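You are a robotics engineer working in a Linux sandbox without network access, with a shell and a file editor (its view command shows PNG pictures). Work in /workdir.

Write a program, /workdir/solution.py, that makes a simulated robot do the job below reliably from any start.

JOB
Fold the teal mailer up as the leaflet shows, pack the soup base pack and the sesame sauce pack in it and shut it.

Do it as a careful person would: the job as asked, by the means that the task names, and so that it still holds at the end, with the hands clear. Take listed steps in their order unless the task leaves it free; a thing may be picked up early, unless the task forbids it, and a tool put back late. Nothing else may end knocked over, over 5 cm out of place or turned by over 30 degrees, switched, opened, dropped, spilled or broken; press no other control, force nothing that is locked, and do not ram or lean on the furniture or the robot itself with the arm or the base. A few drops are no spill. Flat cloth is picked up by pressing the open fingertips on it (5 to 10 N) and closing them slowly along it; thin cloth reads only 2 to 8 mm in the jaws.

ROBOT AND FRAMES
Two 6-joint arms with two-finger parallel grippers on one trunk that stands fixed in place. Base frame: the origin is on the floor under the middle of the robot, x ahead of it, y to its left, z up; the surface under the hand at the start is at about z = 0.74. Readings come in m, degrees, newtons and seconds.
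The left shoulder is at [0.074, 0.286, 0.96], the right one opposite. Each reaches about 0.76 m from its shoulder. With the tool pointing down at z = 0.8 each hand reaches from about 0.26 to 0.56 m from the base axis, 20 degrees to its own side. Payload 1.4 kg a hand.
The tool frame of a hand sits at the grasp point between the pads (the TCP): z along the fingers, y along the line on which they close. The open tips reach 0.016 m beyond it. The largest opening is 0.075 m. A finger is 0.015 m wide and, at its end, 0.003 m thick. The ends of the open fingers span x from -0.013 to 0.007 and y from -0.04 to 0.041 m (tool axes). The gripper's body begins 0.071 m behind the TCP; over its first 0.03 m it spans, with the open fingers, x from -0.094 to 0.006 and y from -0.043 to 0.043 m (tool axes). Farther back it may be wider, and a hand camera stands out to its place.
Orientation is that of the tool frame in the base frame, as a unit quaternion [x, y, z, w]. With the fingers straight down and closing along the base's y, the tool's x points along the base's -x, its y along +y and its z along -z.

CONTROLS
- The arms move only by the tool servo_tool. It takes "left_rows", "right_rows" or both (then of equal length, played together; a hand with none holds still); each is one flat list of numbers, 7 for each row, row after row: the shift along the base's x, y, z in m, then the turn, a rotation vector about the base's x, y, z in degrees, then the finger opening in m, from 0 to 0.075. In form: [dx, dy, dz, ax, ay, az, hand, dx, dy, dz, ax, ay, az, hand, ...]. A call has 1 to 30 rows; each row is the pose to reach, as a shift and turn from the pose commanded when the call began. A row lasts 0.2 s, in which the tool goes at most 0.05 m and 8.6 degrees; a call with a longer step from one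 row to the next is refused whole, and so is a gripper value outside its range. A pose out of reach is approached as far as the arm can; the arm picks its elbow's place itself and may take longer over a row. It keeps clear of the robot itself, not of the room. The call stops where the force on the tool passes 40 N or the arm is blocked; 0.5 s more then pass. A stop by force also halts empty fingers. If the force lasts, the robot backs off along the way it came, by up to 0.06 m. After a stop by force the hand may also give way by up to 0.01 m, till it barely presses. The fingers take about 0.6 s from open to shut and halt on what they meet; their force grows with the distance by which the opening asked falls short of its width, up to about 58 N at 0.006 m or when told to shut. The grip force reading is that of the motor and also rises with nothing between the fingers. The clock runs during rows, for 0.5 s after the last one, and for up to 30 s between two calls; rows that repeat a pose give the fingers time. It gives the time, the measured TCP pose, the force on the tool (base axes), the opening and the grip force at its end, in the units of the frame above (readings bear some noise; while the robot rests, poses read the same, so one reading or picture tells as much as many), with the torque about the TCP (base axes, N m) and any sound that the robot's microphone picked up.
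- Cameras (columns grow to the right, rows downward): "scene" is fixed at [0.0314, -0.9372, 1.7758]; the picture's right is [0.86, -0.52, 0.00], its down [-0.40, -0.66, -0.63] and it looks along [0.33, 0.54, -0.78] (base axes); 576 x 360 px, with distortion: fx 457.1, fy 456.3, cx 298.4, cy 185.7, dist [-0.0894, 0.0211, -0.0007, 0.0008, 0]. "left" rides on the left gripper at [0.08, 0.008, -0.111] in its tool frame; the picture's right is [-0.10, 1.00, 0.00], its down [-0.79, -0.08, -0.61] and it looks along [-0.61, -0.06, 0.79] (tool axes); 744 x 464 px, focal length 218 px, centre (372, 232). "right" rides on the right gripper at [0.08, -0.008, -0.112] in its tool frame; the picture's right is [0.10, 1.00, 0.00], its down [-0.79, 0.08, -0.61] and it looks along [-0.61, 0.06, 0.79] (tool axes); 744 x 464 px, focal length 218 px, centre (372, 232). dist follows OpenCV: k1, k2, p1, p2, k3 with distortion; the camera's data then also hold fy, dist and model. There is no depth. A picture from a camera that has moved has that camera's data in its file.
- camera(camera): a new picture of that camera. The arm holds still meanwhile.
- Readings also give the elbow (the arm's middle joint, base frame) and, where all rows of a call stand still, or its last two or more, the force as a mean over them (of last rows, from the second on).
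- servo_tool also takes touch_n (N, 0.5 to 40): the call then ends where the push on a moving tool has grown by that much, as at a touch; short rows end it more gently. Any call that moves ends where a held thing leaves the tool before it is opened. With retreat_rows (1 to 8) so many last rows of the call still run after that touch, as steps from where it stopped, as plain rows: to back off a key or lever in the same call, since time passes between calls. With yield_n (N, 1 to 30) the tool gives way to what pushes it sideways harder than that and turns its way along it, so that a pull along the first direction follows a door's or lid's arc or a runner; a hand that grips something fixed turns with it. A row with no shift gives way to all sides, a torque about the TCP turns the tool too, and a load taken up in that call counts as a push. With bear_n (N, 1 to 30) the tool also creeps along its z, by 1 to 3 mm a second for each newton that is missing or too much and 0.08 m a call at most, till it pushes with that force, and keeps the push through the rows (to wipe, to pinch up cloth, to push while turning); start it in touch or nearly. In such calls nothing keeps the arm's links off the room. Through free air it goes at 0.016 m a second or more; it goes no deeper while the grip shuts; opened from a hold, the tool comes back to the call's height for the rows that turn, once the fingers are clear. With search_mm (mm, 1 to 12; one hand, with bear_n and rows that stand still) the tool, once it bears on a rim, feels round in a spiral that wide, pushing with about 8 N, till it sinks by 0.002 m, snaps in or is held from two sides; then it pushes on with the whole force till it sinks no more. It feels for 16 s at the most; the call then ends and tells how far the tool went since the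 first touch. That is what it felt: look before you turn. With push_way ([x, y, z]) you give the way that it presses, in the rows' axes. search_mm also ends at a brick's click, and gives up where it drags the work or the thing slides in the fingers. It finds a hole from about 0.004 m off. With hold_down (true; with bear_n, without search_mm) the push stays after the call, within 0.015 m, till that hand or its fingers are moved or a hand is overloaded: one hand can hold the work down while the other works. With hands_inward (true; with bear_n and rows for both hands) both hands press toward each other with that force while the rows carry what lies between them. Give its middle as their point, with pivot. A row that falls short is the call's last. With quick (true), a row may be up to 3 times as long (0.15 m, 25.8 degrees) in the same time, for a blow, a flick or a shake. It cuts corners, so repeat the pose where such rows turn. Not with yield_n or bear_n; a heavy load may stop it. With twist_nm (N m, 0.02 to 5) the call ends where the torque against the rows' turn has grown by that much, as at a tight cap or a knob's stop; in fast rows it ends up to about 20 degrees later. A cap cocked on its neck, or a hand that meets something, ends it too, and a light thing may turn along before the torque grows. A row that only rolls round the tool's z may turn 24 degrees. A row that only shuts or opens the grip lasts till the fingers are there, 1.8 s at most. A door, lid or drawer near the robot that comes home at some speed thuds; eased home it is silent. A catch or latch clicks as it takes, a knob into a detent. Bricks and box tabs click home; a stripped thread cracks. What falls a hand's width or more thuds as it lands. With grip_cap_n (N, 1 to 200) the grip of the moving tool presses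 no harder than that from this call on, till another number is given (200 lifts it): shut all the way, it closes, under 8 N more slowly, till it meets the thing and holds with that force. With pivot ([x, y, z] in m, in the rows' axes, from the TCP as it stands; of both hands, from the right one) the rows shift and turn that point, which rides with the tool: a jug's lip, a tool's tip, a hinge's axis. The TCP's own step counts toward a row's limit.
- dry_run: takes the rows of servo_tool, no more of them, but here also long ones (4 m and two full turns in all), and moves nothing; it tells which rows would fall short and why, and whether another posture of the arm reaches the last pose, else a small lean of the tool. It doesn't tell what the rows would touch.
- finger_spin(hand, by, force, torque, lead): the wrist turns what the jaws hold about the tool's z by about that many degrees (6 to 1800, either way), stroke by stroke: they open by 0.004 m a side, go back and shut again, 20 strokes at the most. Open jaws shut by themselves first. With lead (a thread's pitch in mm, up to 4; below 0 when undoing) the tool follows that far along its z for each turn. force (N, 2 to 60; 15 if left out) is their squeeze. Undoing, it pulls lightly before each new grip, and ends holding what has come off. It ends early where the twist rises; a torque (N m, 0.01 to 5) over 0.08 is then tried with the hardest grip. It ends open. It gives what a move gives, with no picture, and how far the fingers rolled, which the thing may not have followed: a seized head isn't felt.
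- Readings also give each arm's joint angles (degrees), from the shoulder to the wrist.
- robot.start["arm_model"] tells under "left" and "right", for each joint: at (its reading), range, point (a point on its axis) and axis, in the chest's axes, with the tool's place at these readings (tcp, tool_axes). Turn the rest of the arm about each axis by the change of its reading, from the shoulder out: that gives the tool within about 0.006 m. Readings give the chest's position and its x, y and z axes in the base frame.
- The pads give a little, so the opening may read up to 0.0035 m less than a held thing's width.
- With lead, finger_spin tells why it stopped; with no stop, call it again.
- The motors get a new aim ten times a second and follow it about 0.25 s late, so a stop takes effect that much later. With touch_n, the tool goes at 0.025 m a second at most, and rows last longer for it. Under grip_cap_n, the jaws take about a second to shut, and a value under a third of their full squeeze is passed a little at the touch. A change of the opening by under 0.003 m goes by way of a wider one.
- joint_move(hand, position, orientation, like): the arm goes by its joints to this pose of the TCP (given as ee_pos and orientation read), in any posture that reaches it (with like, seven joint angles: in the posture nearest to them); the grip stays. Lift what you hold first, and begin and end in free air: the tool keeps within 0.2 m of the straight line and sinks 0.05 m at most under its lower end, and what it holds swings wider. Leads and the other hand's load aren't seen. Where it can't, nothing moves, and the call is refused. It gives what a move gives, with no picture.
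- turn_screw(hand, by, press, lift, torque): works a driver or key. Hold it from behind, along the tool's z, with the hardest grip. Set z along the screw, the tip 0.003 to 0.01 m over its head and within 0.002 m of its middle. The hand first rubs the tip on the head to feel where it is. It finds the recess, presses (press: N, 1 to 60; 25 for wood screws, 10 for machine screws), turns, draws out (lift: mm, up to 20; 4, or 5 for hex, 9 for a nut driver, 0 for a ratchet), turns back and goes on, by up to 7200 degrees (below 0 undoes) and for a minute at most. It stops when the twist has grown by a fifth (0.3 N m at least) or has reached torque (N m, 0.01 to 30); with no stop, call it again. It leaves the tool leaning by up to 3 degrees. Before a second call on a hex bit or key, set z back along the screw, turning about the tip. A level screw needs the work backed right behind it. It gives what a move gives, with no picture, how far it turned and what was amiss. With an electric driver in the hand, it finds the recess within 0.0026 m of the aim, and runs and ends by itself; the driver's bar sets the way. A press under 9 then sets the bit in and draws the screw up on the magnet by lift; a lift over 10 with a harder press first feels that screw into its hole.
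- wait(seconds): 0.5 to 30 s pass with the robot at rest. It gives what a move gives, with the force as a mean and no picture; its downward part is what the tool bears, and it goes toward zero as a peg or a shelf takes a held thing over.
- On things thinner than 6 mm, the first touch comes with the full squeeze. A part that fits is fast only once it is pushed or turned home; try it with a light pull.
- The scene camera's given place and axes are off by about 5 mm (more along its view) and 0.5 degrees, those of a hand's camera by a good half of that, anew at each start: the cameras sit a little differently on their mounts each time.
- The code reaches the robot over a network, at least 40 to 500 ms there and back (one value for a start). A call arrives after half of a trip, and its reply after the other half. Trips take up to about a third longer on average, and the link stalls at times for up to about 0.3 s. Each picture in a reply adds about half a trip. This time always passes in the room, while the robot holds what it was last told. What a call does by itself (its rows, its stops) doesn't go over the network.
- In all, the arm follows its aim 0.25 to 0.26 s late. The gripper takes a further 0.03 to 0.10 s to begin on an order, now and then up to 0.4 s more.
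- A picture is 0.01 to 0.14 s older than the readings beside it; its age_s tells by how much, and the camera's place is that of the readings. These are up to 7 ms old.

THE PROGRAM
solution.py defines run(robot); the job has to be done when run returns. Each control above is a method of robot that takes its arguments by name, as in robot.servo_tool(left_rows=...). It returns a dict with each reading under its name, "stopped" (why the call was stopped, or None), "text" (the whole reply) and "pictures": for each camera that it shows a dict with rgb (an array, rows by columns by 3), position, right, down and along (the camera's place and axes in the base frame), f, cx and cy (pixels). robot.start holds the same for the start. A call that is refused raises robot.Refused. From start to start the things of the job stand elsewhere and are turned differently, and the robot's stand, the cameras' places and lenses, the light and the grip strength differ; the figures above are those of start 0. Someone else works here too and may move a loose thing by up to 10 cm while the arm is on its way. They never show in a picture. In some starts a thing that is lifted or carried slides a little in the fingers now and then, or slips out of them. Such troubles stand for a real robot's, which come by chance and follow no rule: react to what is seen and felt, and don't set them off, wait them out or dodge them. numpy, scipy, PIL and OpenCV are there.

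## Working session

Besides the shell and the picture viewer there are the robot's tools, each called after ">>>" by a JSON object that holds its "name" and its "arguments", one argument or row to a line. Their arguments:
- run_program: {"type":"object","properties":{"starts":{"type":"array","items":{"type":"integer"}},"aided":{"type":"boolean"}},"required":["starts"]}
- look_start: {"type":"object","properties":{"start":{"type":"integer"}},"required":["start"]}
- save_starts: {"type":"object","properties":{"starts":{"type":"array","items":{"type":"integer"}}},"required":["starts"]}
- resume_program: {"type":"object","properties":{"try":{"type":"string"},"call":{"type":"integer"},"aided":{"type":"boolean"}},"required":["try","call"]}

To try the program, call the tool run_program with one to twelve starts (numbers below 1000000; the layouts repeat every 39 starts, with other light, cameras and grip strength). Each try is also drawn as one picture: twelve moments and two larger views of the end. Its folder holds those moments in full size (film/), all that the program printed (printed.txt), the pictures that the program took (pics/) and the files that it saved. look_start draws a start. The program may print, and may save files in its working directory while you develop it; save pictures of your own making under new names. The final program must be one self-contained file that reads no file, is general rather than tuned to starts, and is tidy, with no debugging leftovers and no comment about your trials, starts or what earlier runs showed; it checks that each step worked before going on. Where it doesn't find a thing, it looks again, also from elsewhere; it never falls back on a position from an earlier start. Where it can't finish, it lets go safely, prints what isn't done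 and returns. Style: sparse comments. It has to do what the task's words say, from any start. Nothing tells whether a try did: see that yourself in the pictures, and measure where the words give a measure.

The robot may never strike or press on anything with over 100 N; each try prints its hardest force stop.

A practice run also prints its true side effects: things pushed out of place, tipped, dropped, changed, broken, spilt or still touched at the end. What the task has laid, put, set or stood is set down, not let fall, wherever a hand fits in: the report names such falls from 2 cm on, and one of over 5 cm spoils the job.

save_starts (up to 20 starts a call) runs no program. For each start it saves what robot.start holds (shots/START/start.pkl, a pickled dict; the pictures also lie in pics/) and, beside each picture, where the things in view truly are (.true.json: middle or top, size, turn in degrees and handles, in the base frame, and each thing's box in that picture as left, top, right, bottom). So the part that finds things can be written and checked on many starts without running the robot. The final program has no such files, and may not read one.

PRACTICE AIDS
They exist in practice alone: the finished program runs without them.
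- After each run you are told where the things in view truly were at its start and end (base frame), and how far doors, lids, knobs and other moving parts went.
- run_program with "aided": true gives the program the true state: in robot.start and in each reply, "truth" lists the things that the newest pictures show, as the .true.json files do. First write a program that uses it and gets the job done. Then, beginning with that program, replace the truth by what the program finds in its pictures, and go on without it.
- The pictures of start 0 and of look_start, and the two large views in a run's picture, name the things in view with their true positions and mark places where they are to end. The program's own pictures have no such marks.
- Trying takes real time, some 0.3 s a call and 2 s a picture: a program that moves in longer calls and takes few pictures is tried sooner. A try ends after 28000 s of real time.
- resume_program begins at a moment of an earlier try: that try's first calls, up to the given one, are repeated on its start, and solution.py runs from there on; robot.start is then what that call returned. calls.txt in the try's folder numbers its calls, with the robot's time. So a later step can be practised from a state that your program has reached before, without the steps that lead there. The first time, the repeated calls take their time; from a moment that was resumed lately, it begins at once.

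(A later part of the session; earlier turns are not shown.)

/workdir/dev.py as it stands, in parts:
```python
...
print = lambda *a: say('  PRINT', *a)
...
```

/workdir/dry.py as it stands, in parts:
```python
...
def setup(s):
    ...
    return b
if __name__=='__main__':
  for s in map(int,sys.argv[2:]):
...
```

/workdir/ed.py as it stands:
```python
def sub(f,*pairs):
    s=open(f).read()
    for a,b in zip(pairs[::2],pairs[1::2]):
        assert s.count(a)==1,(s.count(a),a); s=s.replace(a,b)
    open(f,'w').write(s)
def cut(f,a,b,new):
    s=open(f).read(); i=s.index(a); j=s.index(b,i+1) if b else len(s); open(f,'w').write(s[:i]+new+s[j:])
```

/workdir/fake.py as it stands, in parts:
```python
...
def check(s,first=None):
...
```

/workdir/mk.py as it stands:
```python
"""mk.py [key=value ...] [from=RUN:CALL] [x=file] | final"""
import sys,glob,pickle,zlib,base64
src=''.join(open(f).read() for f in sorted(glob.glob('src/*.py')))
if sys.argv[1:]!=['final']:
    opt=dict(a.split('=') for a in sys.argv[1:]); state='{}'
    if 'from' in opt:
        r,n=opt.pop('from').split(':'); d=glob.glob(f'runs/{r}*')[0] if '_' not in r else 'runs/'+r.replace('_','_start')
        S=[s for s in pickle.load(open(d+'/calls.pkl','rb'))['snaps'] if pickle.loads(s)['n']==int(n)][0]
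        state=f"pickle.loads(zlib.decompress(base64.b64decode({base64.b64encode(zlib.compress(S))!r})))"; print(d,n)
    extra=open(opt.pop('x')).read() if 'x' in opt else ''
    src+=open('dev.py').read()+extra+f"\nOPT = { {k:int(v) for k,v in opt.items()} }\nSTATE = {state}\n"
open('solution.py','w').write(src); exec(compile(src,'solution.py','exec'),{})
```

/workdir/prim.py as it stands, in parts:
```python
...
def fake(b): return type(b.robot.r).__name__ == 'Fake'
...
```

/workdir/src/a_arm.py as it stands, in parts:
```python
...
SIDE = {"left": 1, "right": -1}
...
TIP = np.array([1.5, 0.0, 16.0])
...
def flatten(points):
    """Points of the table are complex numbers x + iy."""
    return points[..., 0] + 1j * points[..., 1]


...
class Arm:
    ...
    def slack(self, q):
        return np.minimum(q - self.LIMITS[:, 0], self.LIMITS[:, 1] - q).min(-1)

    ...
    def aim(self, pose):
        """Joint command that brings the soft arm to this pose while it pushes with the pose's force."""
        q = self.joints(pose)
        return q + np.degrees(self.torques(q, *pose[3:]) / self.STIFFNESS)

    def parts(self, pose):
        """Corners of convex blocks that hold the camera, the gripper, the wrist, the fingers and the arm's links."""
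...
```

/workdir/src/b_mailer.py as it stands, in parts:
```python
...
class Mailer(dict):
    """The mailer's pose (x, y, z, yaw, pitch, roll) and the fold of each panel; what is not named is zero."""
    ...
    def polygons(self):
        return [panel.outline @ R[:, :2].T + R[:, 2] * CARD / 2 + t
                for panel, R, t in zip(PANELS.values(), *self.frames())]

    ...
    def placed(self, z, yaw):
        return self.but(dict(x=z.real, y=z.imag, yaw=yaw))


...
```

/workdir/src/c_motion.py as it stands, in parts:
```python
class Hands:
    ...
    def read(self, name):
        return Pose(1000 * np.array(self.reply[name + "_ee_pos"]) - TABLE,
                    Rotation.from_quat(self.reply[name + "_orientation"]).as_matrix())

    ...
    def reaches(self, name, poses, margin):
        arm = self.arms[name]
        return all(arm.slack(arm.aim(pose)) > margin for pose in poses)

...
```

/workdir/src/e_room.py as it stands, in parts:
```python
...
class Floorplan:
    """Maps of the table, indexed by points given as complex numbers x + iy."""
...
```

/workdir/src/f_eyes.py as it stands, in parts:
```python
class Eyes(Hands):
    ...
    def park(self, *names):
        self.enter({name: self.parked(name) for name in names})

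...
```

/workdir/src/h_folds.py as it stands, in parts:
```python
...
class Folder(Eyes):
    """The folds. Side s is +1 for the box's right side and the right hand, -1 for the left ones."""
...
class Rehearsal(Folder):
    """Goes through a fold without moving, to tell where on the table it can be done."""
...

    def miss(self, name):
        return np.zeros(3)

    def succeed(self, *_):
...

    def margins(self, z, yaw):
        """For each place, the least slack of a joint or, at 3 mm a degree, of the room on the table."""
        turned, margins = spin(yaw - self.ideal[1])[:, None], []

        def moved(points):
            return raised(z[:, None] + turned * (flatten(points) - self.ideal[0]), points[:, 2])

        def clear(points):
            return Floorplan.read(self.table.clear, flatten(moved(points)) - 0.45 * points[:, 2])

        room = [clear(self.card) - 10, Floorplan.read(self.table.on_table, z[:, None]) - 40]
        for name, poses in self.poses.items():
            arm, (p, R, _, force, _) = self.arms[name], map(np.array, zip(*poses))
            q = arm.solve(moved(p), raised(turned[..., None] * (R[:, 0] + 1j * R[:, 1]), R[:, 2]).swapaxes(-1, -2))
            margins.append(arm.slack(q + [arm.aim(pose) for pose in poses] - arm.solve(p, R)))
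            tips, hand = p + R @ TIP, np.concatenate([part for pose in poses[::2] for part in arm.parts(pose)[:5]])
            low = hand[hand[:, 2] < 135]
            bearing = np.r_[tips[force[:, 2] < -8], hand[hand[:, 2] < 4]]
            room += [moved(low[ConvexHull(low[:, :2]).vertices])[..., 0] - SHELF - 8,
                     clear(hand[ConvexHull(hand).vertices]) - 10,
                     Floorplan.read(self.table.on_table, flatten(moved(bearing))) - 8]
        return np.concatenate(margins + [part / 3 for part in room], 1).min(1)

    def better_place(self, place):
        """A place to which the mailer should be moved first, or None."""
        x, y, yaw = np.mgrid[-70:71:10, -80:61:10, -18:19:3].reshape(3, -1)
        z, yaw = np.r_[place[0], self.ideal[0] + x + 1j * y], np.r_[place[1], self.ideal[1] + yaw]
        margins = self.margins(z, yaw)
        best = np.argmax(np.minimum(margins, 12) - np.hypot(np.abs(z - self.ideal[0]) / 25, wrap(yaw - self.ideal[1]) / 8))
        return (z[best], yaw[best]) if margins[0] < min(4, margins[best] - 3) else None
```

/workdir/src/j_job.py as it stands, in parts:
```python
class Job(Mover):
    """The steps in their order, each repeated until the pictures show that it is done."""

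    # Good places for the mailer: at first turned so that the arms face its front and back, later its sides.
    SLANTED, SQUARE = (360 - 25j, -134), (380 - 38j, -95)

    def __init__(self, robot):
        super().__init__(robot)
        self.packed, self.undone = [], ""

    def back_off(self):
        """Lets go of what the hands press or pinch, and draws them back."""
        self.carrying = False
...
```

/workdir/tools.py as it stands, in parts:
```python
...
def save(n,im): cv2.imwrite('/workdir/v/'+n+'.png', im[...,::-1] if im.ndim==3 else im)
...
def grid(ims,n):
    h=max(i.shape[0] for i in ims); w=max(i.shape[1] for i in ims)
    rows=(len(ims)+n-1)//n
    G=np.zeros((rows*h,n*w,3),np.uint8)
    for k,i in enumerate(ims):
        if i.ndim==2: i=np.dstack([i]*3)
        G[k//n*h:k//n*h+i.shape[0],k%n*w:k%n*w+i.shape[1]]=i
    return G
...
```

```bash
cd /workdir && python3 - <<'E'
from ed import *
sub('src/j_job.py',"(380 - 38j, -95)","(405 - 45j, -94)")
sub('src/h_folds.py',"margins[0] < min(4, margins[best] - 3)","margins[0] < min(1, margins[best] - 3)")
E
cat > comp.py <<'E'
import sys; sys.argv=['x']
exec(open('dry.py').read().split("if __name__")[0])
import inspect,textwrap
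_s=open('src/h_folds.py').read(); _s=textwrap.dedent(_s[_s.index('    def margins'):_s.index('    def better_place')]).replace("return np.concatenate(margins + [part / 3 for part in room], 1).min(1)","return np.array([m.min(1,initial=99) for m in margins + [part / 3 for part in room]]).T").replace('def margins','def comps'); exec(_s)
def plot(b,items,name='a'):
    T=b.table; im=np.zeros(Floorplan.SHAPE+(3,),np.uint8); im[T.on_table>0]=(120,100,70); im[T.clear==0]=255
    im=cv2.resize(im,None,fx=5,fy=5,interpolation=0); P=lambda z:np.c_[(z-Floorplan.ORIGIN).imag,(z-Floorplan.ORIGIN).real].astype(np.int32)
    for m,c in items:
        for p in m.polygons(): cv2.polylines(im,[P(flatten(p))],True,c,1)
    return im[::-1,::-1][100:900,300:1200]
E
cat > t1.py <<'E'
exec(open('comp.py').read())
ims=[]
for s in (19,27,30):
  b=setup(s); b.park(*SIDE); it=[]
  for f,st,c in ((Folder.raise_front,{},(0,255,0)),(Folder.crease_front,dict(front=63,back=28),(255,255,0)),(Folder.raise_back,dict(front=80,back=28),(255,0,0))):
    b.mailer=Mailer(st); R=Rehearsal(b,f,b.SLANTED); p=R.better_place((0j,0)); print(s,f.__name__,list(R.poses),p)
    print(comps(R,np.array([p[0],b.SLANTED[0],405-50j,390-80j]),np.array([p[1],b.SLANTED[1],-134,-140])).round()); it.append((b.mailer.placed(*p),c))
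  ims.append(cv2.resize(plot(b,it),None,fx=.6,fy=.6,interpolation=cv2.INTER_AREA))
save('a',grid(ims,3))
E
python3 - < t1.py
```

```text
19 raise_front ['left', 'right'] (np.complex128(370-45j), np.int64(-146))
[[ -1.  44.  73.  -2.  19.  99.  -1.  36.  93.  36.]
 [  6.  39.  70.  -5.   9.  99. -15.  50.  93.  36.]
 [-16.  30.  55.  10.  24.  99.   2.  65.  78.  51.]
 [-21.  39.  65.   5.  22.  99.   1.  51.  85.  46.]]
19 crease_front ['right'] (np.complex128(410-25j), np.int64(-134))
[[17. 70. 12. 33. 99. 99.]
 [30. 87. -5. 16. 99. 99.]
 [19. 72. 10. 31. 99. 99.]
 [33. 75.  5. 26. 99. 99.]]
19 raise_back ['left', 'right'] (np.complex128(390-65j), np.int64(-137))
[[ 15.   4.  77.   5.  99.  85.   4.  32.  76.  99.]
 [ 27.   7.  87.  -5.  91.  99. -13.  25.  91.  99.]
 [ 16.   2.  72.  10.  99.  85.  -4.  40.  80.  99.]
 [ -4.   3.  75.   5.  99.  80.  11.  30.  71.  99.]]
27 raise_front ['left', 'right'] (np.complex128(370-35j), np.int64(-122))
[[  7.  23.  35.  30.   7.  99.   7.  71.  65.  49.]
 [ 10.  35.  45.  27.   9.  99.  -1.  50.  69.  54.]
 [-12.  25.  30.  37.  24.  89.   7.  65.  53.  62.]
 [-17.  34.  38.  37.  22.  89.  16.  51.  60.  76.]]
27 crease_front ['right'] (np.complex128(360-25j), np.int64(-134))
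[[27. 63. 27. 16. 99. 99.]
 [27. 63. 27. 16. 99. 99.]
 [14. 47. 37. 31. 86. 99.]
 [28. 52. 37. 26. 88. 99.]]
27 raise_back ['left', 'right'] (np.complex128(350-55j), np.int64(-146))
[[10. 10. 63. 23. 95. 66. 12. 12. 73. 99.]
 [31.  8. 63. 27. 91. 79. -8. 25. 72. 99.]
 [20. -3. 47. 37. 99. 62.  2. 40. 57. 99.]
 [-3.  4. 52. 37. 99. 58. 16. 30. 60. 99.]]
30 raise_front ['left', 'right'] (np.complex128(380-15j), np.int64(-131))
[[ 12.  29.  28.  40.  14.  87.  16.  61.  55.  67.]
 [ 11.  37.  37.  33.   9.  92.  17.  50.  62.  72.]
 [ -7.  27.  22.  47.  24.  77.  26.  65.  47.  81.]
 [-13.  37.  32.  42.  22.  80.  34.  51.  52.  81.]]
30 crease_front ['right'] (np.complex128(360-25j), np.int64(-134))
[[29. 55. 33. 16. 92. 99.]
 [29. 55. 33. 16. 92. 99.]
 [17. 40. 47. 31. 77. 99.]
 [31. 42. 42. 26. 80. 99.]]
30 raise_back ['left', 'right'] (np.complex128(360-15j), np.int64(-140))
[[24. 12. 52. 33. 95. 57. 12. 20. 64. 99.]
 [32.  5. 55. 33. 91. 65. 12. 25. 60. 99.]
 [24.  0. 40. 47. 99. 48. 21. 40. 52. 99.]
 [-2.  1. 42. 42. 99. 43. 34. 30. 40. 99.]]
```

View /workdir/v/a.png

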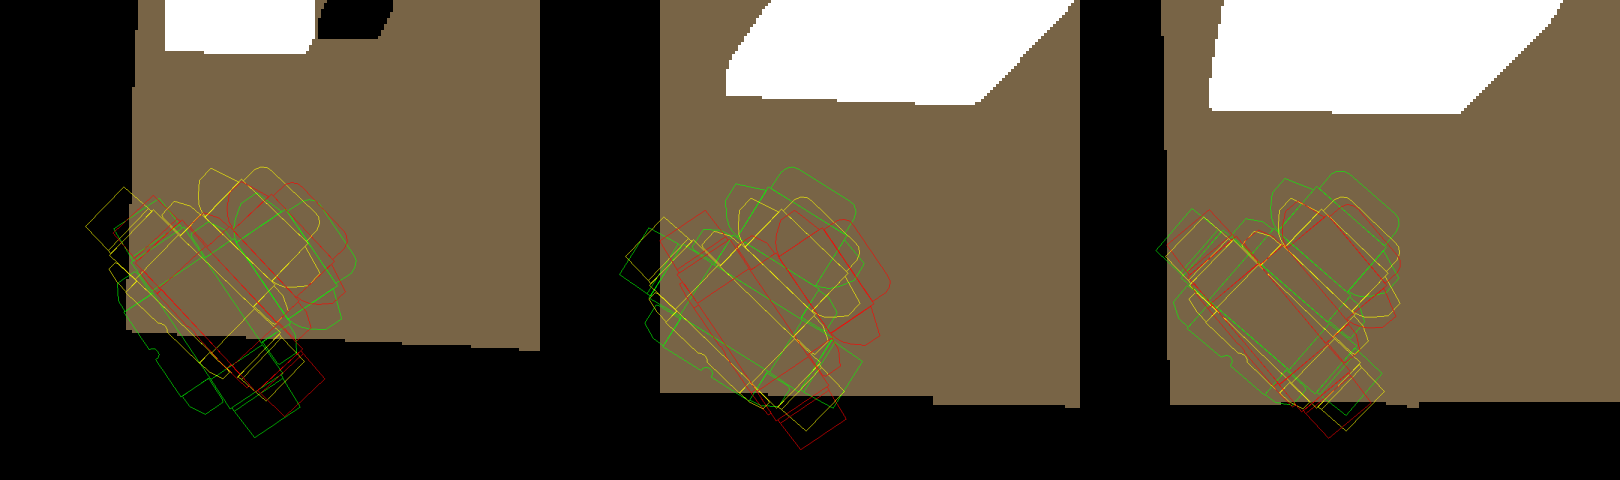

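```bash
cd /workdir && cat > t1.py <<'E'
exec(open('comp.py').read())
b=setup(19); b.park(*SIDE); b.mailer=Mailer()
for pl in (b.SLANTED,(405-50j,-134),(390-60j,-140),(390-40j,-146)):
    R=Rehearsal(b,Folder.raise_front,pl); P=R.poses['left']; h='left'
    q=np.array([b.arms[h].aim(p) for p in P]); s=b.arms[h].slack(q); print(pl,[(int(i),q[i].round()) for i in np.argsort(s)[:4]],len(P))
E
python3 - < t1.py
```

```text
((360-25j), -134) [(38, array([ 46.,  63.,  60.,  82.,  90., -87.])), (12, array([  34.,   25.,  111.,   32.,   67., -104.])), (11, array([  34.,   27.,  111.,   31.,   67., -104.])), (10, array([  34.,   29.,  111.,   30.,   67., -104.]))] 43
((405-50j), -134) [(37, array([ 44.,  71.,  41.,  88.,  91., -88.])), (36, array([ 44.,  62.,  58.,  75.,  91., -88.])), (12, array([  33.,   35.,   95.,   38.,   67., -105.])), (11, array([  34.,   36.,   95.,   38.,   67., -105.]))] 42
((390-60j), -140) [(37, array([ 46.,  70.,  44.,  86.,  92., -92.])), (12, array([  35.,   36.,   93.,   41.,   66., -110.])), (11, array([  35.,   37.,   93.,   41.,   66., -110.])), (10, array([  35.,   39.,   93.,   40.,   66., -110.]))] 42
((390-40j), -146) [(12, array([  32.,   37.,   92.,   47.,   64., -121.])), (11, array([  32.,   38.,   92.,   46.,   65., -121.])), (10, array([  32.,   40.,   92.,   46.,   65., -121.])), (13, array([  32.,   35.,   91.,   48.,   64., -120.]))] 42
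```

```bash
cd /workdir && python3 - <<'E'
from ed import *
sub('src/h_folds.py',"""    def miss(self, name):
        return np.zeros(3)
""","""    def reaches(self, *_):
        return False

    def miss(self, name):
        return np.zeros(3)
""")
E
(python3 dry.py 30 19 6 27 30 > o1.txt 2>&1 &  python3 dry.py 30 33 14 26 38 17 > o2.txt 2>&1; wait); cat o1.txt o2.txt
```

```text
19  r8>390-640j RAKE r42>350-720j [-189>11@430-85j,-137].... [9] [9] [13] [-30>4@390-65j,-137] [-29>13@415-45j,-94] [12] [6] [-24>3@405-125j,-106] r8 r8 [6] [6] [-15>9@425-35j,-94] [11] 284 2563 30
    put the soup b:pack_in<action r:floor=7 r:front=10
6  r8>495-455j l8>380+0j r8>285-475j [-21>11@360-105j,-140].... [8] [8] [18] [-7>8@340-35j,-146] [-153>18@405-45j,-94] [31] [15] [-11>11@405-115j,-112] r8 r8 [2] [3] [-54>12@405-45j,-97] [18] 286 2513 27
    put the soup b:pack_in<action r:floor=7 r:front=10
27  r8>410-600j r-22>290-510j [-131>12@370-65j,-134].... [13] [13] [20] [1>10@350-55j,-146] [-161>29@405-45j,-94] [30] [16] [-21>7@405-125j,-106] r8 r8 [8] [11] [-15>12@395-45j,-97] [19] 278 2504 28
    put the soup b:pack_in<action r:floor=7 r:front=10
    put the sesame:pack_in<action rx=175
30  r8>335-615j l42>380+0j r8>460-605j [-134>13@380-25j,-131].... [13] [13] [22] [3] [-25>31@405-45j,-94] [31] [16] [-1>12@405-85j,-94] r8 r8 [10] [4] [-4>15@405-45j,-97] [18] 280 2487 29
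    put the soup b:pack_in<action r:floor=7 r:front=10
33  l-10>380+0j r8>420-450j r42>430-580j [-30>12@360-105j,-143].... [8] [8] [13] [-6>13@360-5j,-140] [-42>15@405-45j,-94] [8] [-2>12@385-45j,-88] [8] r8 r42>420-450j r8 [10] [4] [-11>12@395-45j,-97] [19] 299 2597 30
    put the soup b:pack_in<action r:floor=7 r:front=10
14  r0>420-450j RAKE l-10>395+15j r8>345-550j [-33>13@380-25j,-131]... [13] [13] [9] [-16>12@370-15j,-137] [-35>33@405-45j,-94] [29] [15] [14] r8 r8 [12] [17] [9] [18] 272 2431 26
    put the soup b:pack_in<action r:floor=7 r:front=10
26  r-22>420-450j l8>380+30j r8>305-440j [-6>10@350-75j,-143]... [8] [8] [17] [0>12@360-15j,-137] [-39>14@405-45j,-94] [8] [2] [7] r8 r8 [11] [14] [4] [14] 265 2338 25
    put the soup b:pack_in<action r:floor=7 r:front=10
    shut the lid:enter<approach rslack=0
38  r30>355-460j r42>500-430j [-24>13@380-35j,-131].. [11] [11] [16] [-0>13@360-15j,-140] [-42>28@405-45j,-94] [32] [16] [16] r8 r8 [10] [13] [9] [12] 249 2222 25
    set the packs :put_down<w rx=174
    put the soup b:pack_in<action r:floor=7 r:front=10
    shut the lid:enter<approach rslack=-2
17  r30>420-450j l8>380+0j r8>535-395j [-100>7@340-75j,-143]..... [1] [1] [4] [-1>14@360-5j,-137] [-39>14@395-45j,-100] [-2>12@395-45j,-88] [5] [-3>12@405-45j,-109] r8 r8 [-14>10@405-45j,-94] [17] [8] [15] 301 2621 30
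    crease the fro:take_front<crease_front rx=160
    crease the fro:pinch<take_front rx=166
    crease the fro:crease_front<action rx=170
    put the soup b:pack_in<action r:floor=7 r:front=10
```

```bash
cd /workdir && python3 - <<'E'
from ed import *
sub('src/h_folds.py',"""            tips, hand = p + R @ TIP, np.concatenate([part for pose in poses[::2] for part in arm.parts(pose)[:5]])
            low = hand[hand[:, 2] < 135]
            bearing = np.r_[tips[force[:, 2] < -8], hand[hand[:, 2] < 4]]
""","""            hands = np.array([np.concatenate(arm.parts(pose)[:5]) for pose in poses])
            hand, low = np.concatenate(hands), hands[hands[..., 2] < 135]
            bearing = np.r_[(p + R @ TIP)[force[:, 2] < -8], hands[(hands[..., 2] < 4) & (force[:, 2:] < -1)]]
""")
E
cat > t1.py <<'E'
exec(open('comp.py').read())
b=setup(17)
b.table.clear[:]=500; b.table.on_table[:]=500
b.park(*SIDE)
xs=np.arange(340,401,10); ys=np.arange(-55,21,15); yaws=np.array([-146,-142,-138,-134])
X,Y,W=np.meshgrid(xs,ys,yaws,indexing='ij'); M={}
for f,st in ((Folder.raise_front,{}),(Folder.crease_front,dict(front=63,back=28)),(Folder.raise_back,dict(front=80,back=28))):
    b.mailer=Mailer(st); R=Rehearsal(b,f,b.SLANTED); M[f.__name__]=R.margins((X+1j*Y).ravel(),W.ravel()).reshape(X.shape)
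    for h,P in R.poses.items():
        q=np.array([b.arms[h].aim(p) for p in P]); s=b.arms[h].slack(q); print(f.__name__,h,[(int(i),q[i].round()) for i in np.argsort(s)[:3]],len(P))
for n in M:
    print(n,ys,yaws)
    for i,x in enumerate(xs): print(x,' | '.join(' '.join(f'{M[n][i,j,k]:3.0f}' for j in range(len(ys))) for k in range(len(yaws))))
E
python3 - < t1.py
```

```text
raise_front left [(12, array([  36.,   25.,  111.,   28.,   66., -108.])), (11, array([  36.,   26.,  111.,   27.,   66., -108.])), (10, array([  36.,   28.,  111.,   26.,   66., -108.]))] 40
raise_front right [(0, array([ 26.,  47.,  71.,  52.,  71., -18.])), (6, array([ -1.,  12., 118.,  50.,  69., -46.])), (4, array([ 26.,  51.,  75.,  44.,  71., -18.]))] 7
crease_front right [(0, array([ 64.,  49.,  70.,  60., 116.,  15.])), (10, array([53., 40., 76., 56., 95.,  6.])), (5, array([ 29.,  65.,  69.,  55.,  40., -20.]))] 11
raise_back left [(0, array([ 13.,  49.,  72.,  56.,  49., -86.])), (4, array([ 13.,  50.,  73.,  53.,  49., -86.])), (2, array([ 13.,  62.,  79.,  45.,  58., -86.]))] 5
raise_back right [(0, array([ -12.,   40.,   79.,   77.,   42., -111.])), (1, array([ -12.,   53.,   73.,   69.,   42., -110.])), (20, array([  -6.,   23.,   96.,   71.,   40., -102.]))] 21
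raise_front [-55 -40 -25 -10   5  20] [-146 -142 -138 -134]
340   1  -1  -4  -6  -8 -11 |   6   4   2  -1  -3  -6 |   4   4   4   4   2  -0 |   2   2   2   2   2   2
350  -0  -2  -5  -7  -9 -12 |   5   3   1  -2  -4  -7 |   7   7   6   4   1  -1 |   5   5   5   5   5   4
360  -1  -3  -6  -8 -10 -13 |   4   2  -0  -3  -5  -7 |   9   7   5   3   0  -2 |   9   9   9   8   6   3
370  -2  -4  -6  -9 -11 -13 |   3   1  -1  -4  -6  -8 |   8   6   4   2  -1  -3 |  12  11   9   7   5   2
380  -3  -5  -7 -10 -12 -14 |   2  -0  -2  -4  -7  -9 |   7   5   3   1  -1  -4 |  12  10   8   6   4   1
390  -4  -6  -8 -10 -13 -15 |   1  -1  -3  -5  -7 -10 |   6   4   2  -0  -2  -5 |  12  10   7   5   3   1
400  -5  -7  -9 -11 -13 -15 |   0  -2  -4  -6  -8 -11 |   5   3   1  -1  -3  -5 |  11   9   7   4   2  -0
crease_front [-55 -40 -25 -10   5  20] [-146 -142 -138 -134]
340   4   4   4   4   4  -7 |   3   3   3   3   3   3 |   2   2   2   2   2   2 |   2   2   2   2   2   2
350   7   7   7   7   2  -9 |   6   6   6   6   6  -1 |   6   6   6   6   6   6 |   6   6   6   6   6   6
360  10  10  10   8  -2 -12 |  10  10  10  10   8  -4 |   9   9   9   9   9   8 |   9   9   9   9   9   9
370  14  14  13   7  -5 -15 |  13  13  13  13   7  -7 |  12  12  12  12  12   6 |  12  12  12  12  12  12
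380  17  17  12   5  -8 -19 |  16  16  16  12   4 -10 |  16  16  16  16  13   0 |  16  16  16  16  16  13
390  20  16  10  -1 -11 -22 |  20  20  17  11  -2 -13 |  19  19  19  17  11  -4 |  19  19  19  19  18  12
400  19  15   9  -5 -15 -26 |  23  20  15   9  -6 -16 |  22  22  21  16   9  -7 |  18  18  18  18  16   8
raise_back [-55 -40 -25 -10   5  20] [-146 -142 -138 -134]
340   8   8   8   8   8   8 |   6   9  11  11  11  11 |   3   6   9  12  15  15 |   0   3   6   9  12  16
350   9  11  10  10   9   8 |   6  10  13  15  15  15 |   4   7  10  13  16  18 |   1   4   6  10  13  16
360   3   5   5   5   5   4 |   7  10  14  15  14  13 |   4   7  10  13  17  20 |   1   4   7  10  13  16
370  -7  -5  -3  -3  -2  -2 |   8  11  12  12  11  10 |   5   8  11  14  17  18 |   2   5   7  10  13  16
380 -15 -13 -11  -9  -8  -8 |   4   7   7   7   6   5 |   5   8  11  14  16  15 |   2   5   8  11  14  17
390 -23 -21 -19 -17 -16 -15 |  -7  -5  -4  -2  -2  -2 |   6   9  12  14  13  11 |   1   4   7  10  13  16
400 -31 -29 -27 -25 -24 -23 | -15 -13 -11 -10  -9  -8 |   5   9  10   9   8   7 |  -1   2   5   9  12  15
```

```bash
cd /workdir && python3 - <<'E'
from ed import *
sub('src/j_job.py',"(360 - 25j, -134)","(375 - 22j, -134)")
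sub('src/h_folds.py',"np.minimum(margins, 12)","np.minimum(margins, 9)")
E
python3 dry.py 30 19 38 & python3 mk.py rescue=1 limit=1700; wait; cat fake.py
```

```text
19  r8>390-640j RAKE r42>350-720j [-189>10@425-72j,-137]..... [9] [9] [17] [-18>3@385-62j,-140] [-34>10@405-45j,-94] [9] [3] [10] r8 r8 [3] [3] [2] [4] 274 2459 26
    put the soup b:pack_in<action r:floor=7 r:front=10
38  r30>355-460j r42>500-430j [-24>12@375-22j,-131].. [11] [11] [16] [-1>10@375-22j,-137] [-34>28@405-45j,-94] [32] [15] [16] r8 r8 [10] [13] [9] [12] 249 2224 22
    set the packs :put_down<w rx=174
    put the soup b:pack_in<action r:floor=7 r:front=10
    shut the lid:enter<approach rslack=-2
import pickle,os,glob,numpy as np,runpy
from scipy.spatial.transform import Rotation as Ro
def check(s,first=None):
    os.makedirs('/tmp/fk',exist_ok=True); os.chdir('/tmp/fk')
    if os.path.exists('log.txt'): os.remove('log.txt')
    G=runpy.run_path('/workdir/solution.py')
    S=pickle.load(open(f'/workdir/shots/{s}/start.pkl','rb'))
    class Fake:
        fake=True
        class Refused(Exception): pass
        def __init__(f):
            f.start=dict(S); f.start.update(first or {}); f.start['text']=''; f.start['stopped']=None; f.r=dict(f.start); f.cmd={}
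            for h in ('left','right'):
                f.cmd[h]=G['STATE']['sent'][h] if 'sent' in G['STATE'] else (1000*np.array(f.r[h+'_ee_pos'])-G['TABLE'],Ro.from_quat(f.r[h+'_orientation']).as_matrix())
        def servo_tool(f,**k):
            f.r=dict(f.r)
            for h in ('left','right'):
                if h+'_rows' not in k: continue
                w=np.array(k[h+'_rows']).reshape(-1,7); p,R=f.cmd[h]
                Rs=Ro.from_rotvec(np.r_[[[0,0,0]],w[:,3:6]],degrees=True)
                assert np.degrees((Rs[1:]*Rs[:-1].inv()).magnitude()).max()<8.6 and np.linalg.norm(np.diff(np.r_[[[0,0,0]],w[:,:3]],axis=0),axis=1).max()<0.05,'step too long'
                p,R=p+1000*w[-1,:3],Rs[-1].as_matrix()@R; f.cmd[h]=p,R
                f.r.update({h+'_ee_pos':(p+G['TABLE'])/1000,h+'_orientation':Ro.from_matrix(R).as_quat(),h+'_opening':w[-1,6],h+'_joint angles':np.insert(G['Arm'](h).solve(p,R),2,0)})
            return f.r
        def wait(f,**k): return f.r
        def camera(f,camera): return {'pictures':{camera:S['pictures'][camera]},'truth':f.r.get('truth')}
    G['run'](Fake())
    t=open('log.txt').read() if os.path.exists('log.txt') else ''
    os.chdir('/workdir')
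    print(''.join(l+'\n' for l in t.split('\n') if l.startswith('~')),end='')
    print(t[t.index('EXC'):] if 'EXC' in t else 'fake ok')
```

```bash
cd /workdir && time python3 - <<'E'
import fake
fake.check(0); print(open('/tmp/fk/log.txt').read())
E
```

```text
fake ok
8 t0 calibrate  
  PRINT Trying to find the mailer: the sightings of the blank do not agree
50 t0 back_off  
  look0 66 (560,-185,150)   q 0.10 0.06 0.06 0.07 
  PRINT Trying to find the mailer: the mailer is not to be made out
66 t0 back_off  
77 t0 calibrate  
  PRINT Trying to find the mailer: the sightings of the blank do not agree
119 t0 back_off  
  look1 135 (560,-225,150)   q 0.10 0.06 0.06 0.07 
  PRINT Trying to find the mailer: the mailer is not to be made out
135 t0 back_off  
146 t0 calibrate  
QUIT

real	1m10.927s
user	1m10.987s
sys	0m0.112s
```

>>> {"name": "run_program", "arguments": {
  "starts": [0,3,6,9,11,15,17,19,21,27,33,38],
  "aided": true
}}

```text
start 0: the program ran to its end; ended at 1269 s after 536 calls; force stops 0; side effects: none; picture: runs/073_start0/film.png
truly, at the start (base frame, m): teal mailer middle [0.447, -0.212, 0.741], turned 158.0 degrees; soup base pack middle [0.338, 0.011, 0.748], turned 11.0 degrees; teal mailer inside top [0.445, -0.215, 0.743], turned 158.0 degrees; sesame sauce pack middle [0.47, -0.014, 0.748], turned -37.0 degrees; teal mailer right front ear middle [0.377, -0.097, 0.741], turned to -0.0 degrees (shut 90.0, open 0.0); teal mailer right back ear middle [0.317, -0.245, 0.741], turned to 0.0 degrees (shut 90.0, open 0.0); teal mailer right inner wall middle [0.278, -0.143, 0.741], turned to -0.0 degrees (shut 90.0, open 0.0); teal mailer right lid wing middle [0.295, -0.323, 0.741], turned to 0.0 degrees (shut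 90.0, open 0.0); teal mailer right wall top middle [0.307, -0.155, 0.741], turned to -0.0 degrees (shut 90.0, open 0.0); teal mailer right outer wall middle [0.338, -0.167, 0.741], turned to -0.0 degrees (shut 90.0, open 0.0); teal mailer back wall middle [0.416, -0.287, 0.741], turned to -0.0 degrees (shut 90.0, open 0.0); teal mailer lid middle [0.386, -0.36, 0.741], turned to -0.0 degrees (shut 90.0, open 0.0); teal mailer tuck flap middle [0.358, -0.43, 0.741], turned to -0.0 degrees (shut 90.0, open 0.0); teal mailer front wall middle [0.477, -0.137, 0.741], turned to 0.0 degrees (shut 90.0, open 0.0); teal mailer left back ear middle [0.516, -0.326, 0.741], turned to 0.0 degrees (shut 90.0, open 0.0); teal mailer left lid wing middle [0.478, -0.397, 0.741], turned to 0.0 degrees (shut 90.0, open 0.0)
truly, at the end (base frame, m): teal mailer middle [0.412, -0.055, 0.741], turned -98.0 degrees; soup base pack middle [0.413, -0.053, 0.751], turned 83.0 degrees; teal mailer inside top [0.416, -0.055, 0.743], turned -98.0 degrees; sesame sauce pack middle [0.411, -0.055, 0.768], turned 83.0 degrees; teal mailer right lid wing middle [0.44, -0.136, 0.852], turned to 91.3 degrees (shut 90.0, open 0.0); teal mailer tuck flap middle [0.45, -0.06, 0.909], turned to 73.6 degrees (shut 90.0, open 0.0); teal mailer left lid wing middle [0.466, 0.028, 0.851], turned to 54.5 degrees (shut 90.0, open 0.0); teal mailer right wall top middle [0.401, -0.139, 0.801], turned to 78.1 degrees (shut 90.0, open 0.0); teal mailer left wall top middle [0.423, 0.03, 0.801], turned to 81.6 degrees (shut 90.0, open 0.0); teal mailer lid middle [0.471, -0.063, 0.85], turned to 1.3 degrees (shut 90.0, open 0.0); teal mailer right front ear middle [0.369, -0.135, 0.772], turned to 89.4 degrees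 (shut 90.0, open 0.0); teal mailer left front ear middle [0.391, 0.034, 0.772], turned to 89.4 degrees (shut 90.0, open 0.0); teal mailer right inner wall middle [0.401, -0.136, 0.773], turned to 101.0 degrees (shut 90.0, open 0.0); teal mailer right outer wall middle [0.4, -0.143, 0.771], turned to 89.6 degrees (shut 90.0, open 0.0); teal mailer left inner wall middle [0.423, 0.026, 0.773], turned to 97.6 degrees (shut 90.0, open 0.0); teal mailer left outer wall middle [0.424, 0.033, 0.771], turned to 89.5 degrees (shut 90.0, open 0.0)
truly, parts that move: teal mailer right front ear turns from 90 (shut) to 0 (open) degrees: -0 at the start, -6.7 to 148.6 on the way, 89.4 at the end; teal mailer right back ear turns from 90 (shut) to 0 (open) degrees: 0 at the start, -1 to 143.2 on the way, 89.4 at the end; teal mailer right inner wall turns from 90 (shut) to 0 (open) degrees: -0 at the start, -0 to 110.6 on the way, 101 at the end; teal mailer right lid wing turns from 90 (shut) to 0 (open) degrees: 0 at the start, 0 to 154.6 on the way, 91.3 at the end; teal mailer right wall top turns from 90 (shut) to 0 (open) degrees: -0 at the start, -0 to 79.6 on the way, 78.1 at the end; teal mailer right outer wall turns from 90 (shut) to 0 (open) degrees: -0 at the start, -0 to 90.4 on the way, 89.6 at the end; teal mailer back wall turns from 90 (shut) to 0 (open) degrees: -0 at the start, -0 to 89.2 on the way, 85 at the end; teal mailer lid turns from 90 (shut) to 0 (open) degrees: -0 at the start, -0.2 to 13.5 on the way, 1.3 at the end

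start 3: the program ran to its end; ended at 203 s after 128 calls; force stops 0; side effects: none; picture: runs/073_start3/film.png
truly, at the start (base frame, m): teal mailer middle [0.537, -0.151, 0.741], turned 57.0 degrees; soup base pack middle [0.312, 0.169, 0.748], turned -25.0 degrees; teal mailer inside top [0.533, -0.149, 0.743], turned 57.0 degrees; sesame sauce pack middle [0.606, 0.153, 0.748], turned -172.0 degrees; red t-shirt middle [0.44, -0.708, 0.766], its own corners (two of the hem, then the upper outer ends) [[0.385, -0.731, 0.746], [0.411, -0.684, 0.742], [0.45, -0.742, 0.741], [0.439, -0.562, 0.747]], the middle of its top edge [0.48, -0.67, 0.742], 20% lying open; teal mailer left inner wall middle [0.437, -0.304, 0.741], turned to -0.0 degrees (shut 90.0, open 0.0); teal mailer left wall top middle [0.454, -0.277, 0.741], turned to -0.0 degrees (shut 90.0, open 0.0); teal mailer left outer wall middle [0.472, -0.25, 0.741], turned to -0.0 degrees (shut 90.0, open 0.0); teal mailer left front ear middle [0.545, -0.285, 0.741], turned to -0.0 degrees (shut 90.0, open 0.0); teal mailer left back ear middle [0.411, -0.198, 0.741], turned to 0.0 degrees (shut 90.0, open 0.0); teal mailer left lid wing middle [0.348, -0.146, 0.741], turned to 0.0 degrees (shut 90.0, open 0.0)
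truly, at the end (base frame, m): teal mailer middle [0.537, -0.151, 0.741], turned 57.0 degrees; soup base pack middle [0.312, 0.169, 0.748], turned -25.0 degrees; teal mailer inside top [0.533, -0.149, 0.743], turned 57.0 degrees; sesame sauce pack middle [0.606, 0.153, 0.748], turned -172.0 degrees; teal mailer tuck flap middle [0.339, -0.022, 0.741], turned to -0.0 degrees (shut 90.0, open 0.0); teal mailer right lid wing middle [0.456, 0.019, 0.741], turned to 0.0 degrees (shut 90.0, open 0.0); teal mailer lid middle [0.402, -0.063, 0.741], turned to -0.0 degrees (shut 90.0, open 0.0); teal mailer right back ear middle [0.529, -0.018, 0.741], turned to 0.0 degrees (shut 90.0, open 0.0); teal mailer left lid wing middle [0.348, -0.146, 0.741], turned to 0.0 degrees (shut 90.0, open 0.0); teal mailer back wall middle [0.469, -0.107, 0.741], turned to -0.0 degrees (shut 90.0, open 0.0); teal mailer left back ear middle [0.411, -0.198, 0.741], turned to 0.0 degrees (shut 90.0, open 0.0); teal mailer right outer wall middle [0.601, -0.052, 0.741], turned to -0.0 degrees (shut 90.0, open 0.0); teal mailer right wall top middle [0.619, -0.025, 0.741], turned to -0.0 degrees (shut 90.0, open 0.0); teal mailer right inner wall middle [0.637, 0.002, 0.741], turned to -0.0 degrees (shut 90.0, open 0.0); teal mailer left outer wall middle [0.472, -0.25, 0.741], turned to -0.0 degrees (shut 90.0, open 0.0); teal mailer right front ear middle [0.662, -0.105, 0.741], turned to -0.0 degrees (shut 90.0, open 0.0)
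truly, parts that move: teal mailer left inner wall turns from 90 (shut) to 0 (open) degrees: -0 at the start, -0 to -0 on the way, -0 at the end; teal mailer left wall top turns from 90 (shut) to 0 (open) degrees: -0 at the start, -0 to -0 on the way, -0 at the end; teal mailer left outer wall turns from 90 (shut) to 0 (open) degrees: -0 at the start, -0 to -0 on the way, -0 at the end; teal mailer left front ear turns from 90 (shut) to 0 (open) degrees: -0 at the start, -0 to -0 on the way, -0 at the end; teal mailer left back ear turns from 90 (shut) to 0 (open) degrees: 0 at the start, 0 to 0 on the way, 0 at the end; teal mailer left lid wing turns from 90 (shut) to 0 (open) degrees: 0 at the start, 0 to 0 on the way, 0 at the end; teal mailer tuck flap turns from 90 (shut) to 0 (open) degrees: -0 at the start, -0 to -0 on the way, -0 at the end; teal mailer lid turns from 90 (shut) to 0 (open) degrees: -0 at the start, -0 to -0 on the way, -0 at the end

start 6: the program ran to its end; ended at 514 s after 280 calls; force stops 0; side effects: none; picture: runs/073_start6/film.png
truly, at the start (base frame, m): teal mailer middle [0.313, -0.185, 0.741], turned -74.0 degrees; soup base pack middle [0.422, 0.045, 0.748], turned 79.0 degrees; teal mailer inside top [0.317, -0.183, 0.743], turned -74.0 degrees; sesame sauce pack middle [0.531, 0.128, 0.748], turned 175.0 degrees; teal mailer right outer wall middle [0.346, -0.298, 0.741], turned to -0.0 degrees (shut 90.0, open 0.0); teal mailer back wall middle [0.391, -0.162, 0.741], turned to -0.0 degrees (shut 90.0, open 0.0); teal mailer front wall middle [0.236, -0.207, 0.741], turned to 0.0 degrees (shut 90.0, open 0.0); teal mailer right back ear middle [0.42, -0.265, 0.741], turned to 0.0 degrees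 (shut 90.0, open 0.0); teal mailer right front ear middle [0.267, -0.31, 0.741], turned to -0.0 degrees (shut 90.0, open 0.0); teal mailer right wall top middle [0.355, -0.329, 0.741], turned to -0.0 degrees (shut 90.0, open 0.0); teal mailer right inner wall middle [0.364, -0.36, 0.741], turned to -0.0 degrees (shut 90.0, open 0.0); teal mailer left outer wall middle [0.28, -0.071, 0.741], turned to -0.0 degrees (shut 90.0, open 0.0); teal mailer lid middle [0.467, -0.14, 0.741], turned to -0.0 degrees (shut 90.0, open 0.0); teal mailer right lid wing middle [0.495, -0.234, 0.741], turned to 0.0 degrees (shut 90.0, open 0.0); teal mailer left back ear middle [0.36, -0.059, 0.741], turned to 0.0 degrees (shut 90.0, open 0.0); teal mailer left front ear middle [0.207, -0.104, 0.741], turned to -0.0 degrees (shut 90.0, open 0.0)
truly, at the end (base frame, m): teal mailer middle [0.362, -0.091, 0.764], turned -121.0 degrees; soup base pack middle [0.445, -0.482, 0.748], turned -27.0 degrees; teal mailer inside top [0.366, -0.093, 0.764], turned -121.0 degrees; sesame sauce pack middle [0.534, -0.39, 0.748], turned 169.0 degrees; teal mailer right inner wall middle [0.268, -0.247, 0.764], turned to 0.0 degrees (shut 90.0, open 0.0); teal mailer right wall top middle [0.285, -0.22, 0.764], turned to -0.0 degrees (shut 90.0, open 0.0); teal mailer right front ear middle [0.273, -0.162, 0.814], turned to -1.1 degrees (shut 90.0, open 0.0); teal mailer right outer wall middle [0.302, -0.192, 0.764], turned to 0.1 degrees (shut 90.0, open 0.0); teal mailer left front ear middle [0.383, 0.022, 0.814], turned to -1.1 degrees (shut 90.0, open 0.0); teal mailer right back ear middle [0.371, -0.221, 0.742], turned to 0.1 degrees (shut 90.0, open 0.0); teal mailer right lid wing middle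 [0.445, -0.255, 0.742], turned to 0.3 degrees (shut 90.0, open 0.0); teal mailer front wall middle [0.329, -0.07, 0.815], turned to 77.8 degrees (shut 90.0, open 0.0); teal mailer left wall top middle [0.44, 0.039, 0.764], turned to -0.1 degrees (shut 90.0, open 0.0); teal mailer left inner wall middle [0.457, 0.066, 0.765], turned to 0.0 degrees (shut 90.0, open 0.0); teal mailer left outer wall middle [0.423, 0.01, 0.764], turned to 0.2 degrees (shut 90.0, open 0.0); teal mailer back wall middle [0.428, -0.13, 0.742], turned to 25.6 degrees (shut 90.0, open 0.0)
truly, parts that move: teal mailer right outer wall turns from 90 (shut) to 0 (open) degrees: -0 at the start, -0 to 0.2 on the way, 0.1 at the end; teal mailer back wall turns from 90 (shut) to 0 (open) degrees: -0 at the start, -0.1 to 61 on the way, 25.6 at the end; teal mailer front wall turns from 90 (shut) to 0 (open) degrees: 0 at the start, 0 to 138.9 on the way, 77.8 at the end; teal mailer right back ear turns from 90 (shut) to 0 (open) degrees: 0 at the start, 0 to 0.1 on the way, 0.1 at the end; teal mailer right front ear turns from 90 (shut) to 0 (open) degrees: -0 at the start, -5.9 to -0 on the way, -1.1 at the end; teal mailer right wall top turns from 90 (shut) to 0 (open) degrees: -0 at the start, -0.1 to -0 on the way, -0 at the end; teal mailer right inner wall turns from 90 (shut) to 0 (open) degrees: -0 at the start, -0 to -0 on the way, 0 at the end; teal mailer left outer wall turns from 90 (shut) to 0 (open) degrees: -0 at the start, -0 to 0.2 on the way, 0.2 at the end

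start 9: the program ran to its end; ended at 1091 s after 507 calls; force stops 0; side effects: none; picture: runs/073_start9/film.png
truly, at the start (base frame, m): teal mailer middle [0.4, -0.104, 0.741], turned -22.0 degrees; soup base pack middle [0.268, 0.076, 0.748], turned 109.0 degrees; teal mailer inside top [0.401, -0.101, 0.743], turned -22.0 degrees; sesame sauce pack middle [0.441, 0.189, 0.748], turned -17.0 degrees; teal mailer left front ear middle [0.27, -0.138, 0.741], turned to -0.0 degrees (shut 90.0, open 0.0); teal mailer left outer wall middle [0.29, -0.06, 0.741], turned to -0.0 degrees (shut 90.0, open 0.0); teal mailer front wall middle [0.37, -0.179, 0.741], turned to 0.0 degrees (shut 90.0, open 0.0); teal mailer left wall top middle [0.26, -0.048, 0.741], turned to -0.0 degrees (shut 90.0, open 0.0); teal mailer left inner wall middle [0.23, -0.036, 0.741], turned to -0.0 degrees (shut 90.0, open 0.0); teal mailer left back ear middle [0.33, 0.01, 0.741], turned to 0.0 degrees (shut 90.0, open 0.0); teal mailer back wall middle [0.43, -0.029, 0.741], turned to -0.0 degrees (shut 90.0, open 0.0); teal mailer right front ear middle [0.47, -0.218, 0.741], turned to -0.0 degrees (shut 90.0, open 0.0); teal mailer right outer wall middle [0.509, -0.149, 0.741], turned to -0.0 degrees (shut 90.0, open 0.0); teal mailer left lid wing middle [0.369, 0.081, 0.741], turned to 0.0 degrees (shut 90.0, open 0.0); teal mailer right back ear middle [0.529, -0.071, 0.741], turned to 0.0 degrees (shut 90.0, open 0.0); teal mailer right wall top middle [0.54, -0.161, 0.741], turned to -0.0 degrees (shut 90.0, open 0.0)
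truly, at the end (base frame, m): teal mailer middle [0.42, -0.052, 0.741], turned -97.0 degrees; soup base pack middle [0.422, -0.049, 0.751], turned 84.0 degrees; teal mailer inside top [0.424, -0.052, 0.743], turned -97.0 degrees; sesame sauce pack middle [0.422, -0.048, 0.768], turned 83.0 degrees; teal mailer right lid wing middle [0.443, -0.132, 0.851], turned to 90.5 degrees (shut 90.0, open 0.0); teal mailer left lid wing middle [0.465, 0.032, 0.851], turned to 57.6 degrees (shut 90.0, open 0.0); teal mailer tuck flap middle [0.448, -0.055, 0.908], turned to 72.9 degrees (shut 90.0, open 0.0); teal mailer right wall top middle [0.411, -0.137, 0.801], turned to 78.9 degrees (shut 90.0, open 0.0); teal mailer left wall top middle [0.43, 0.033, 0.801], turned to 79.8 degrees (shut 90.0, open 0.0); teal mailer lid middle [0.473, -0.058, 0.85], turned to 1.0 degrees (shut 90.0, open 0.0); teal mailer right front ear middle [0.379, -0.133, 0.772], turned to 89.4 degrees (shut 90.0, open 0.0); teal mailer left front ear middle [0.398, 0.036, 0.772], turned to 89.4 degrees (shut 90.0, open 0.0); teal mailer right inner wall middle [0.411, -0.133, 0.773], turned to 100.3 degrees (shut 90.0, open 0.0); teal mailer right outer wall middle [0.41, -0.14, 0.771], turned to 89.6 degrees (shut 90.0, open 0.0); teal mailer left inner wall middle [0.43, 0.029, 0.773], turned to 99.4 degrees (shut 90.0, open 0.0); teal mailer left outer wall middle [0.43, 0.036, 0.771], turned to 89.6 degrees (shut 90.0, open 0.0)
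truly, parts that move: teal mailer left front ear turns from 90 (shut) to 0 (open) degrees: -0 at the start, -6.6 to 148.5 on the way, 89.4 at the end; teal mailer left outer wall turns from 90 (shut) to 0 (open) degrees: -0 at the start, -0 to 90.4 on the way, 89.6 at the end; teal mailer front wall turns from 90 (shut) to 0 (open) degrees: 0 at the start, 0 to 139.3 on the way, 84 at the end; teal mailer left wall top turns from 90 (shut) to 0 (open) degrees: -0 at the start, -0.2 to 93.1 on the way, 79.8 at the end; teal mailer left inner wall turns from 90 (shut) to 0 (open) degrees: -0 at the start, -0 to 104.1 on the way, 99.4 at the end; teal mailer left back ear turns from 90 (shut) to 0 (open) degrees: 0 at the start, -4.5 to 143.1 on the way, 89.4 at the end; teal mailer back wall turns from 90 (shut) to 0 (open) degrees: -0 at the start, -0.1 to 89.6 on the way, 88.8 at the end; teal mailer right front ear turns from 90 (shut) to 0 (open) degrees: -0 at the start, -6.6 to 146.5 on the way, 89.4 at the end

start 11: the program ran to its end; ended at 837 s after 419 calls; force stops 0; side effects: none; picture: runs/073_start11/film.png
truly, at the start (base frame, m): teal mailer middle [0.357, -0.139, 0.741], turned 179.0 degrees; soup base pack middle [0.253, 0.03, 0.748], turned 7.0 degrees; teal mailer inside top [0.357, -0.143, 0.743], turned 179.0 degrees; sesame sauce pack middle [0.548, 0.082, 0.748], turned 137.0 degrees; teal mailer back wall middle [0.355, -0.22, 0.741], turned to -0.0 degrees (shut 90.0, open 0.0); teal mailer right back ear middle [0.248, -0.216, 0.741], turned to 0.0 degrees (shut 90.0, open 0.0); teal mailer lid middle [0.353, -0.299, 0.741], turned to -0.0 degrees (shut 90.0, open 0.0); teal mailer right lid wing middle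 [0.255, -0.297, 0.741], turned to 0.0 degrees (shut 90.0, open 0.0); teal mailer right outer wall middle [0.239, -0.136, 0.741], turned to -0.0 degrees (shut 90.0, open 0.0); teal mailer left back ear middle [0.463, -0.221, 0.741], turned to 0.0 degrees (shut 90.0, open 0.0); teal mailer left lid wing middle [0.452, -0.302, 0.741], turned to 0.0 degrees (shut 90.0, open 0.0); teal mailer right wall top middle [0.207, -0.135, 0.741], turned to -0.0 degrees (shut 90.0, open 0.0); teal mailer tuck flap middle [0.351, -0.375, 0.741], turned to -0.0 degrees (shut 90.0, open 0.0); teal mailer front wall middle [0.359, -0.058, 0.741], turned to 0.0 degrees (shut 90.0, open 0.0); teal mailer left outer wall middle [0.475, -0.142, 0.741], turned to -0.0 degrees (shut 90.0, open 0.0); teal mailer right inner wall middle [0.175, -0.134, 0.741], turned to -0.0 degrees (shut 90.0, open 0.0)
truly, at the end (base frame, m): teal mailer middle [0.415, -0.037, 0.741], turned -96.0 degrees; soup base pack middle [0.446, -0.507, 0.748], turned 60.0 degrees; teal mailer inside top [0.419, -0.037, 0.743], turned -96.0 degrees; sesame sauce pack middle [0.328, -0.512, 0.748], turned 141.0 degrees; teal mailer right lid wing middle [0.458, -0.14, 0.851], turned to 0.1 degrees (shut 90.0, open 0.0); teal mailer right wall top middle [0.407, -0.122, 0.801], turned to 79.6 degrees (shut 90.0, open 0.0); teal mailer right front ear middle [0.375, -0.118, 0.772], turned to 89.4 degrees (shut 90.0, open 0.0); teal mailer right outer wall middle [0.407, -0.125, 0.771], turned to 89.6 degrees (shut 90.0, open 0.0); teal mailer right inner wall middle [0.407, -0.118, 0.773], turned to 99.6 degrees (shut 90.0, open 0.0); teal mailer tuck flap middle [0.468, -0.042, 0.926], turned to 1.2 degrees (shut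 90.0, open 0.0); teal mailer left lid wing middle [0.478, 0.056, 0.851], turned to 0.3 degrees (shut 90.0, open 0.0); teal mailer lid middle [0.468, -0.042, 0.85], turned to 1.5 degrees (shut 90.0, open 0.0); teal mailer left wall top middle [0.424, 0.048, 0.801], turned to 78.9 degrees (shut 90.0, open 0.0); teal mailer left front ear middle [0.391, 0.051, 0.772], turned to 89.4 degrees (shut 90.0, open 0.0); teal mailer front wall middle [0.361, -0.031, 0.77], turned to 83.2 degrees (shut 90.0, open 0.0); teal mailer left outer wall middle [0.424, 0.051, 0.771], turned to 89.6 degrees (shut 90.0, open 0.0)
truly, parts that move: teal mailer back wall turns from 90 (shut) to 0 (open) degrees: -0 at the start, -0 to 88.4 on the way, 88.4 at the end; teal mailer right back ear turns from 90 (shut) to 0 (open) degrees: 0 at the start, -1.1 to 148.2 on the way, 89.4 at the end; teal mailer lid turns from 90 (shut) to 0 (open) degrees: -0 at the start, -0.2 to 13.1 on the way, 1.5 at the end; teal mailer right lid wing turns from 90 (shut) to 0 (open) degrees: 0 at the start, 0 to 0.1 on the way, 0.1 at the end; teal mailer right outer wall turns from 90 (shut) to 0 (open) degrees: -0 at the start, -0 to 90.4 on the way, 89.6 at the end; teal mailer left back ear turns from 90 (shut) to 0 (open) degrees: 0 at the start, -4 to 141.5 on the way, 89.4 at the end; teal mailer left lid wing turns from 90 (shut) to 0 (open) degrees: 0 at the start, 0 to 0.3 on the way, 0.3 at the end; teal mailer right wall top turns from 90 (shut) to 0 (open) degrees: -0 at the start, -0 to 95 on the way, 79.6 at the end

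start 15: the program ran to its end; ended at 708 s after 304 calls; force stops 0; side effects: none; picture: runs/073_start15/film.png
truly, at the start (base frame, m): teal mailer middle [0.532, -0.122, 0.741], turned 142.0 degrees; soup base pack middle [0.653, 0.161, 0.748], turned 113.0 degrees; teal mailer inside top [0.53, -0.126, 0.743], turned 142.0 degrees; sesame sauce pack middle [0.493, 0.174, 0.748], turned 97.0 degrees; teal mailer tuck flap middle [0.388, -0.309, 0.741], turned to -0.0 degrees (shut 90.0, open 0.0); red t-shirt middle [0.49, -0.708, 0.766], its own corners (two of the hem, then the upper outer ends) [[0.435, -0.731, 0.746], [0.461, -0.684, 0.742], [0.5, -0.742, 0.741], [0.489, -0.562, 0.747]], the middle of its top edge [0.53, -0.67, 0.742], 20% lying open; teal mailer left lid wing middle [0.512, -0.31, 0.741], turned to 0.0 degrees (shut 90.0, open 0.0); teal mailer lid middle [0.434, -0.249, 0.741], turned to -0.0 degrees (shut 90.0, open 0.0); teal mailer right lid wing middle [0.356, -0.189, 0.741], turned to 0.0 degrees (shut 90.0, open 0.0); teal mailer left back ear middle [0.569, -0.251, 0.741], turned to 0.0 degrees (shut 90.0, open 0.0); teal mailer back wall middle [0.483, -0.187, 0.741], turned to -0.0 degrees (shut 90.0, open 0.0)
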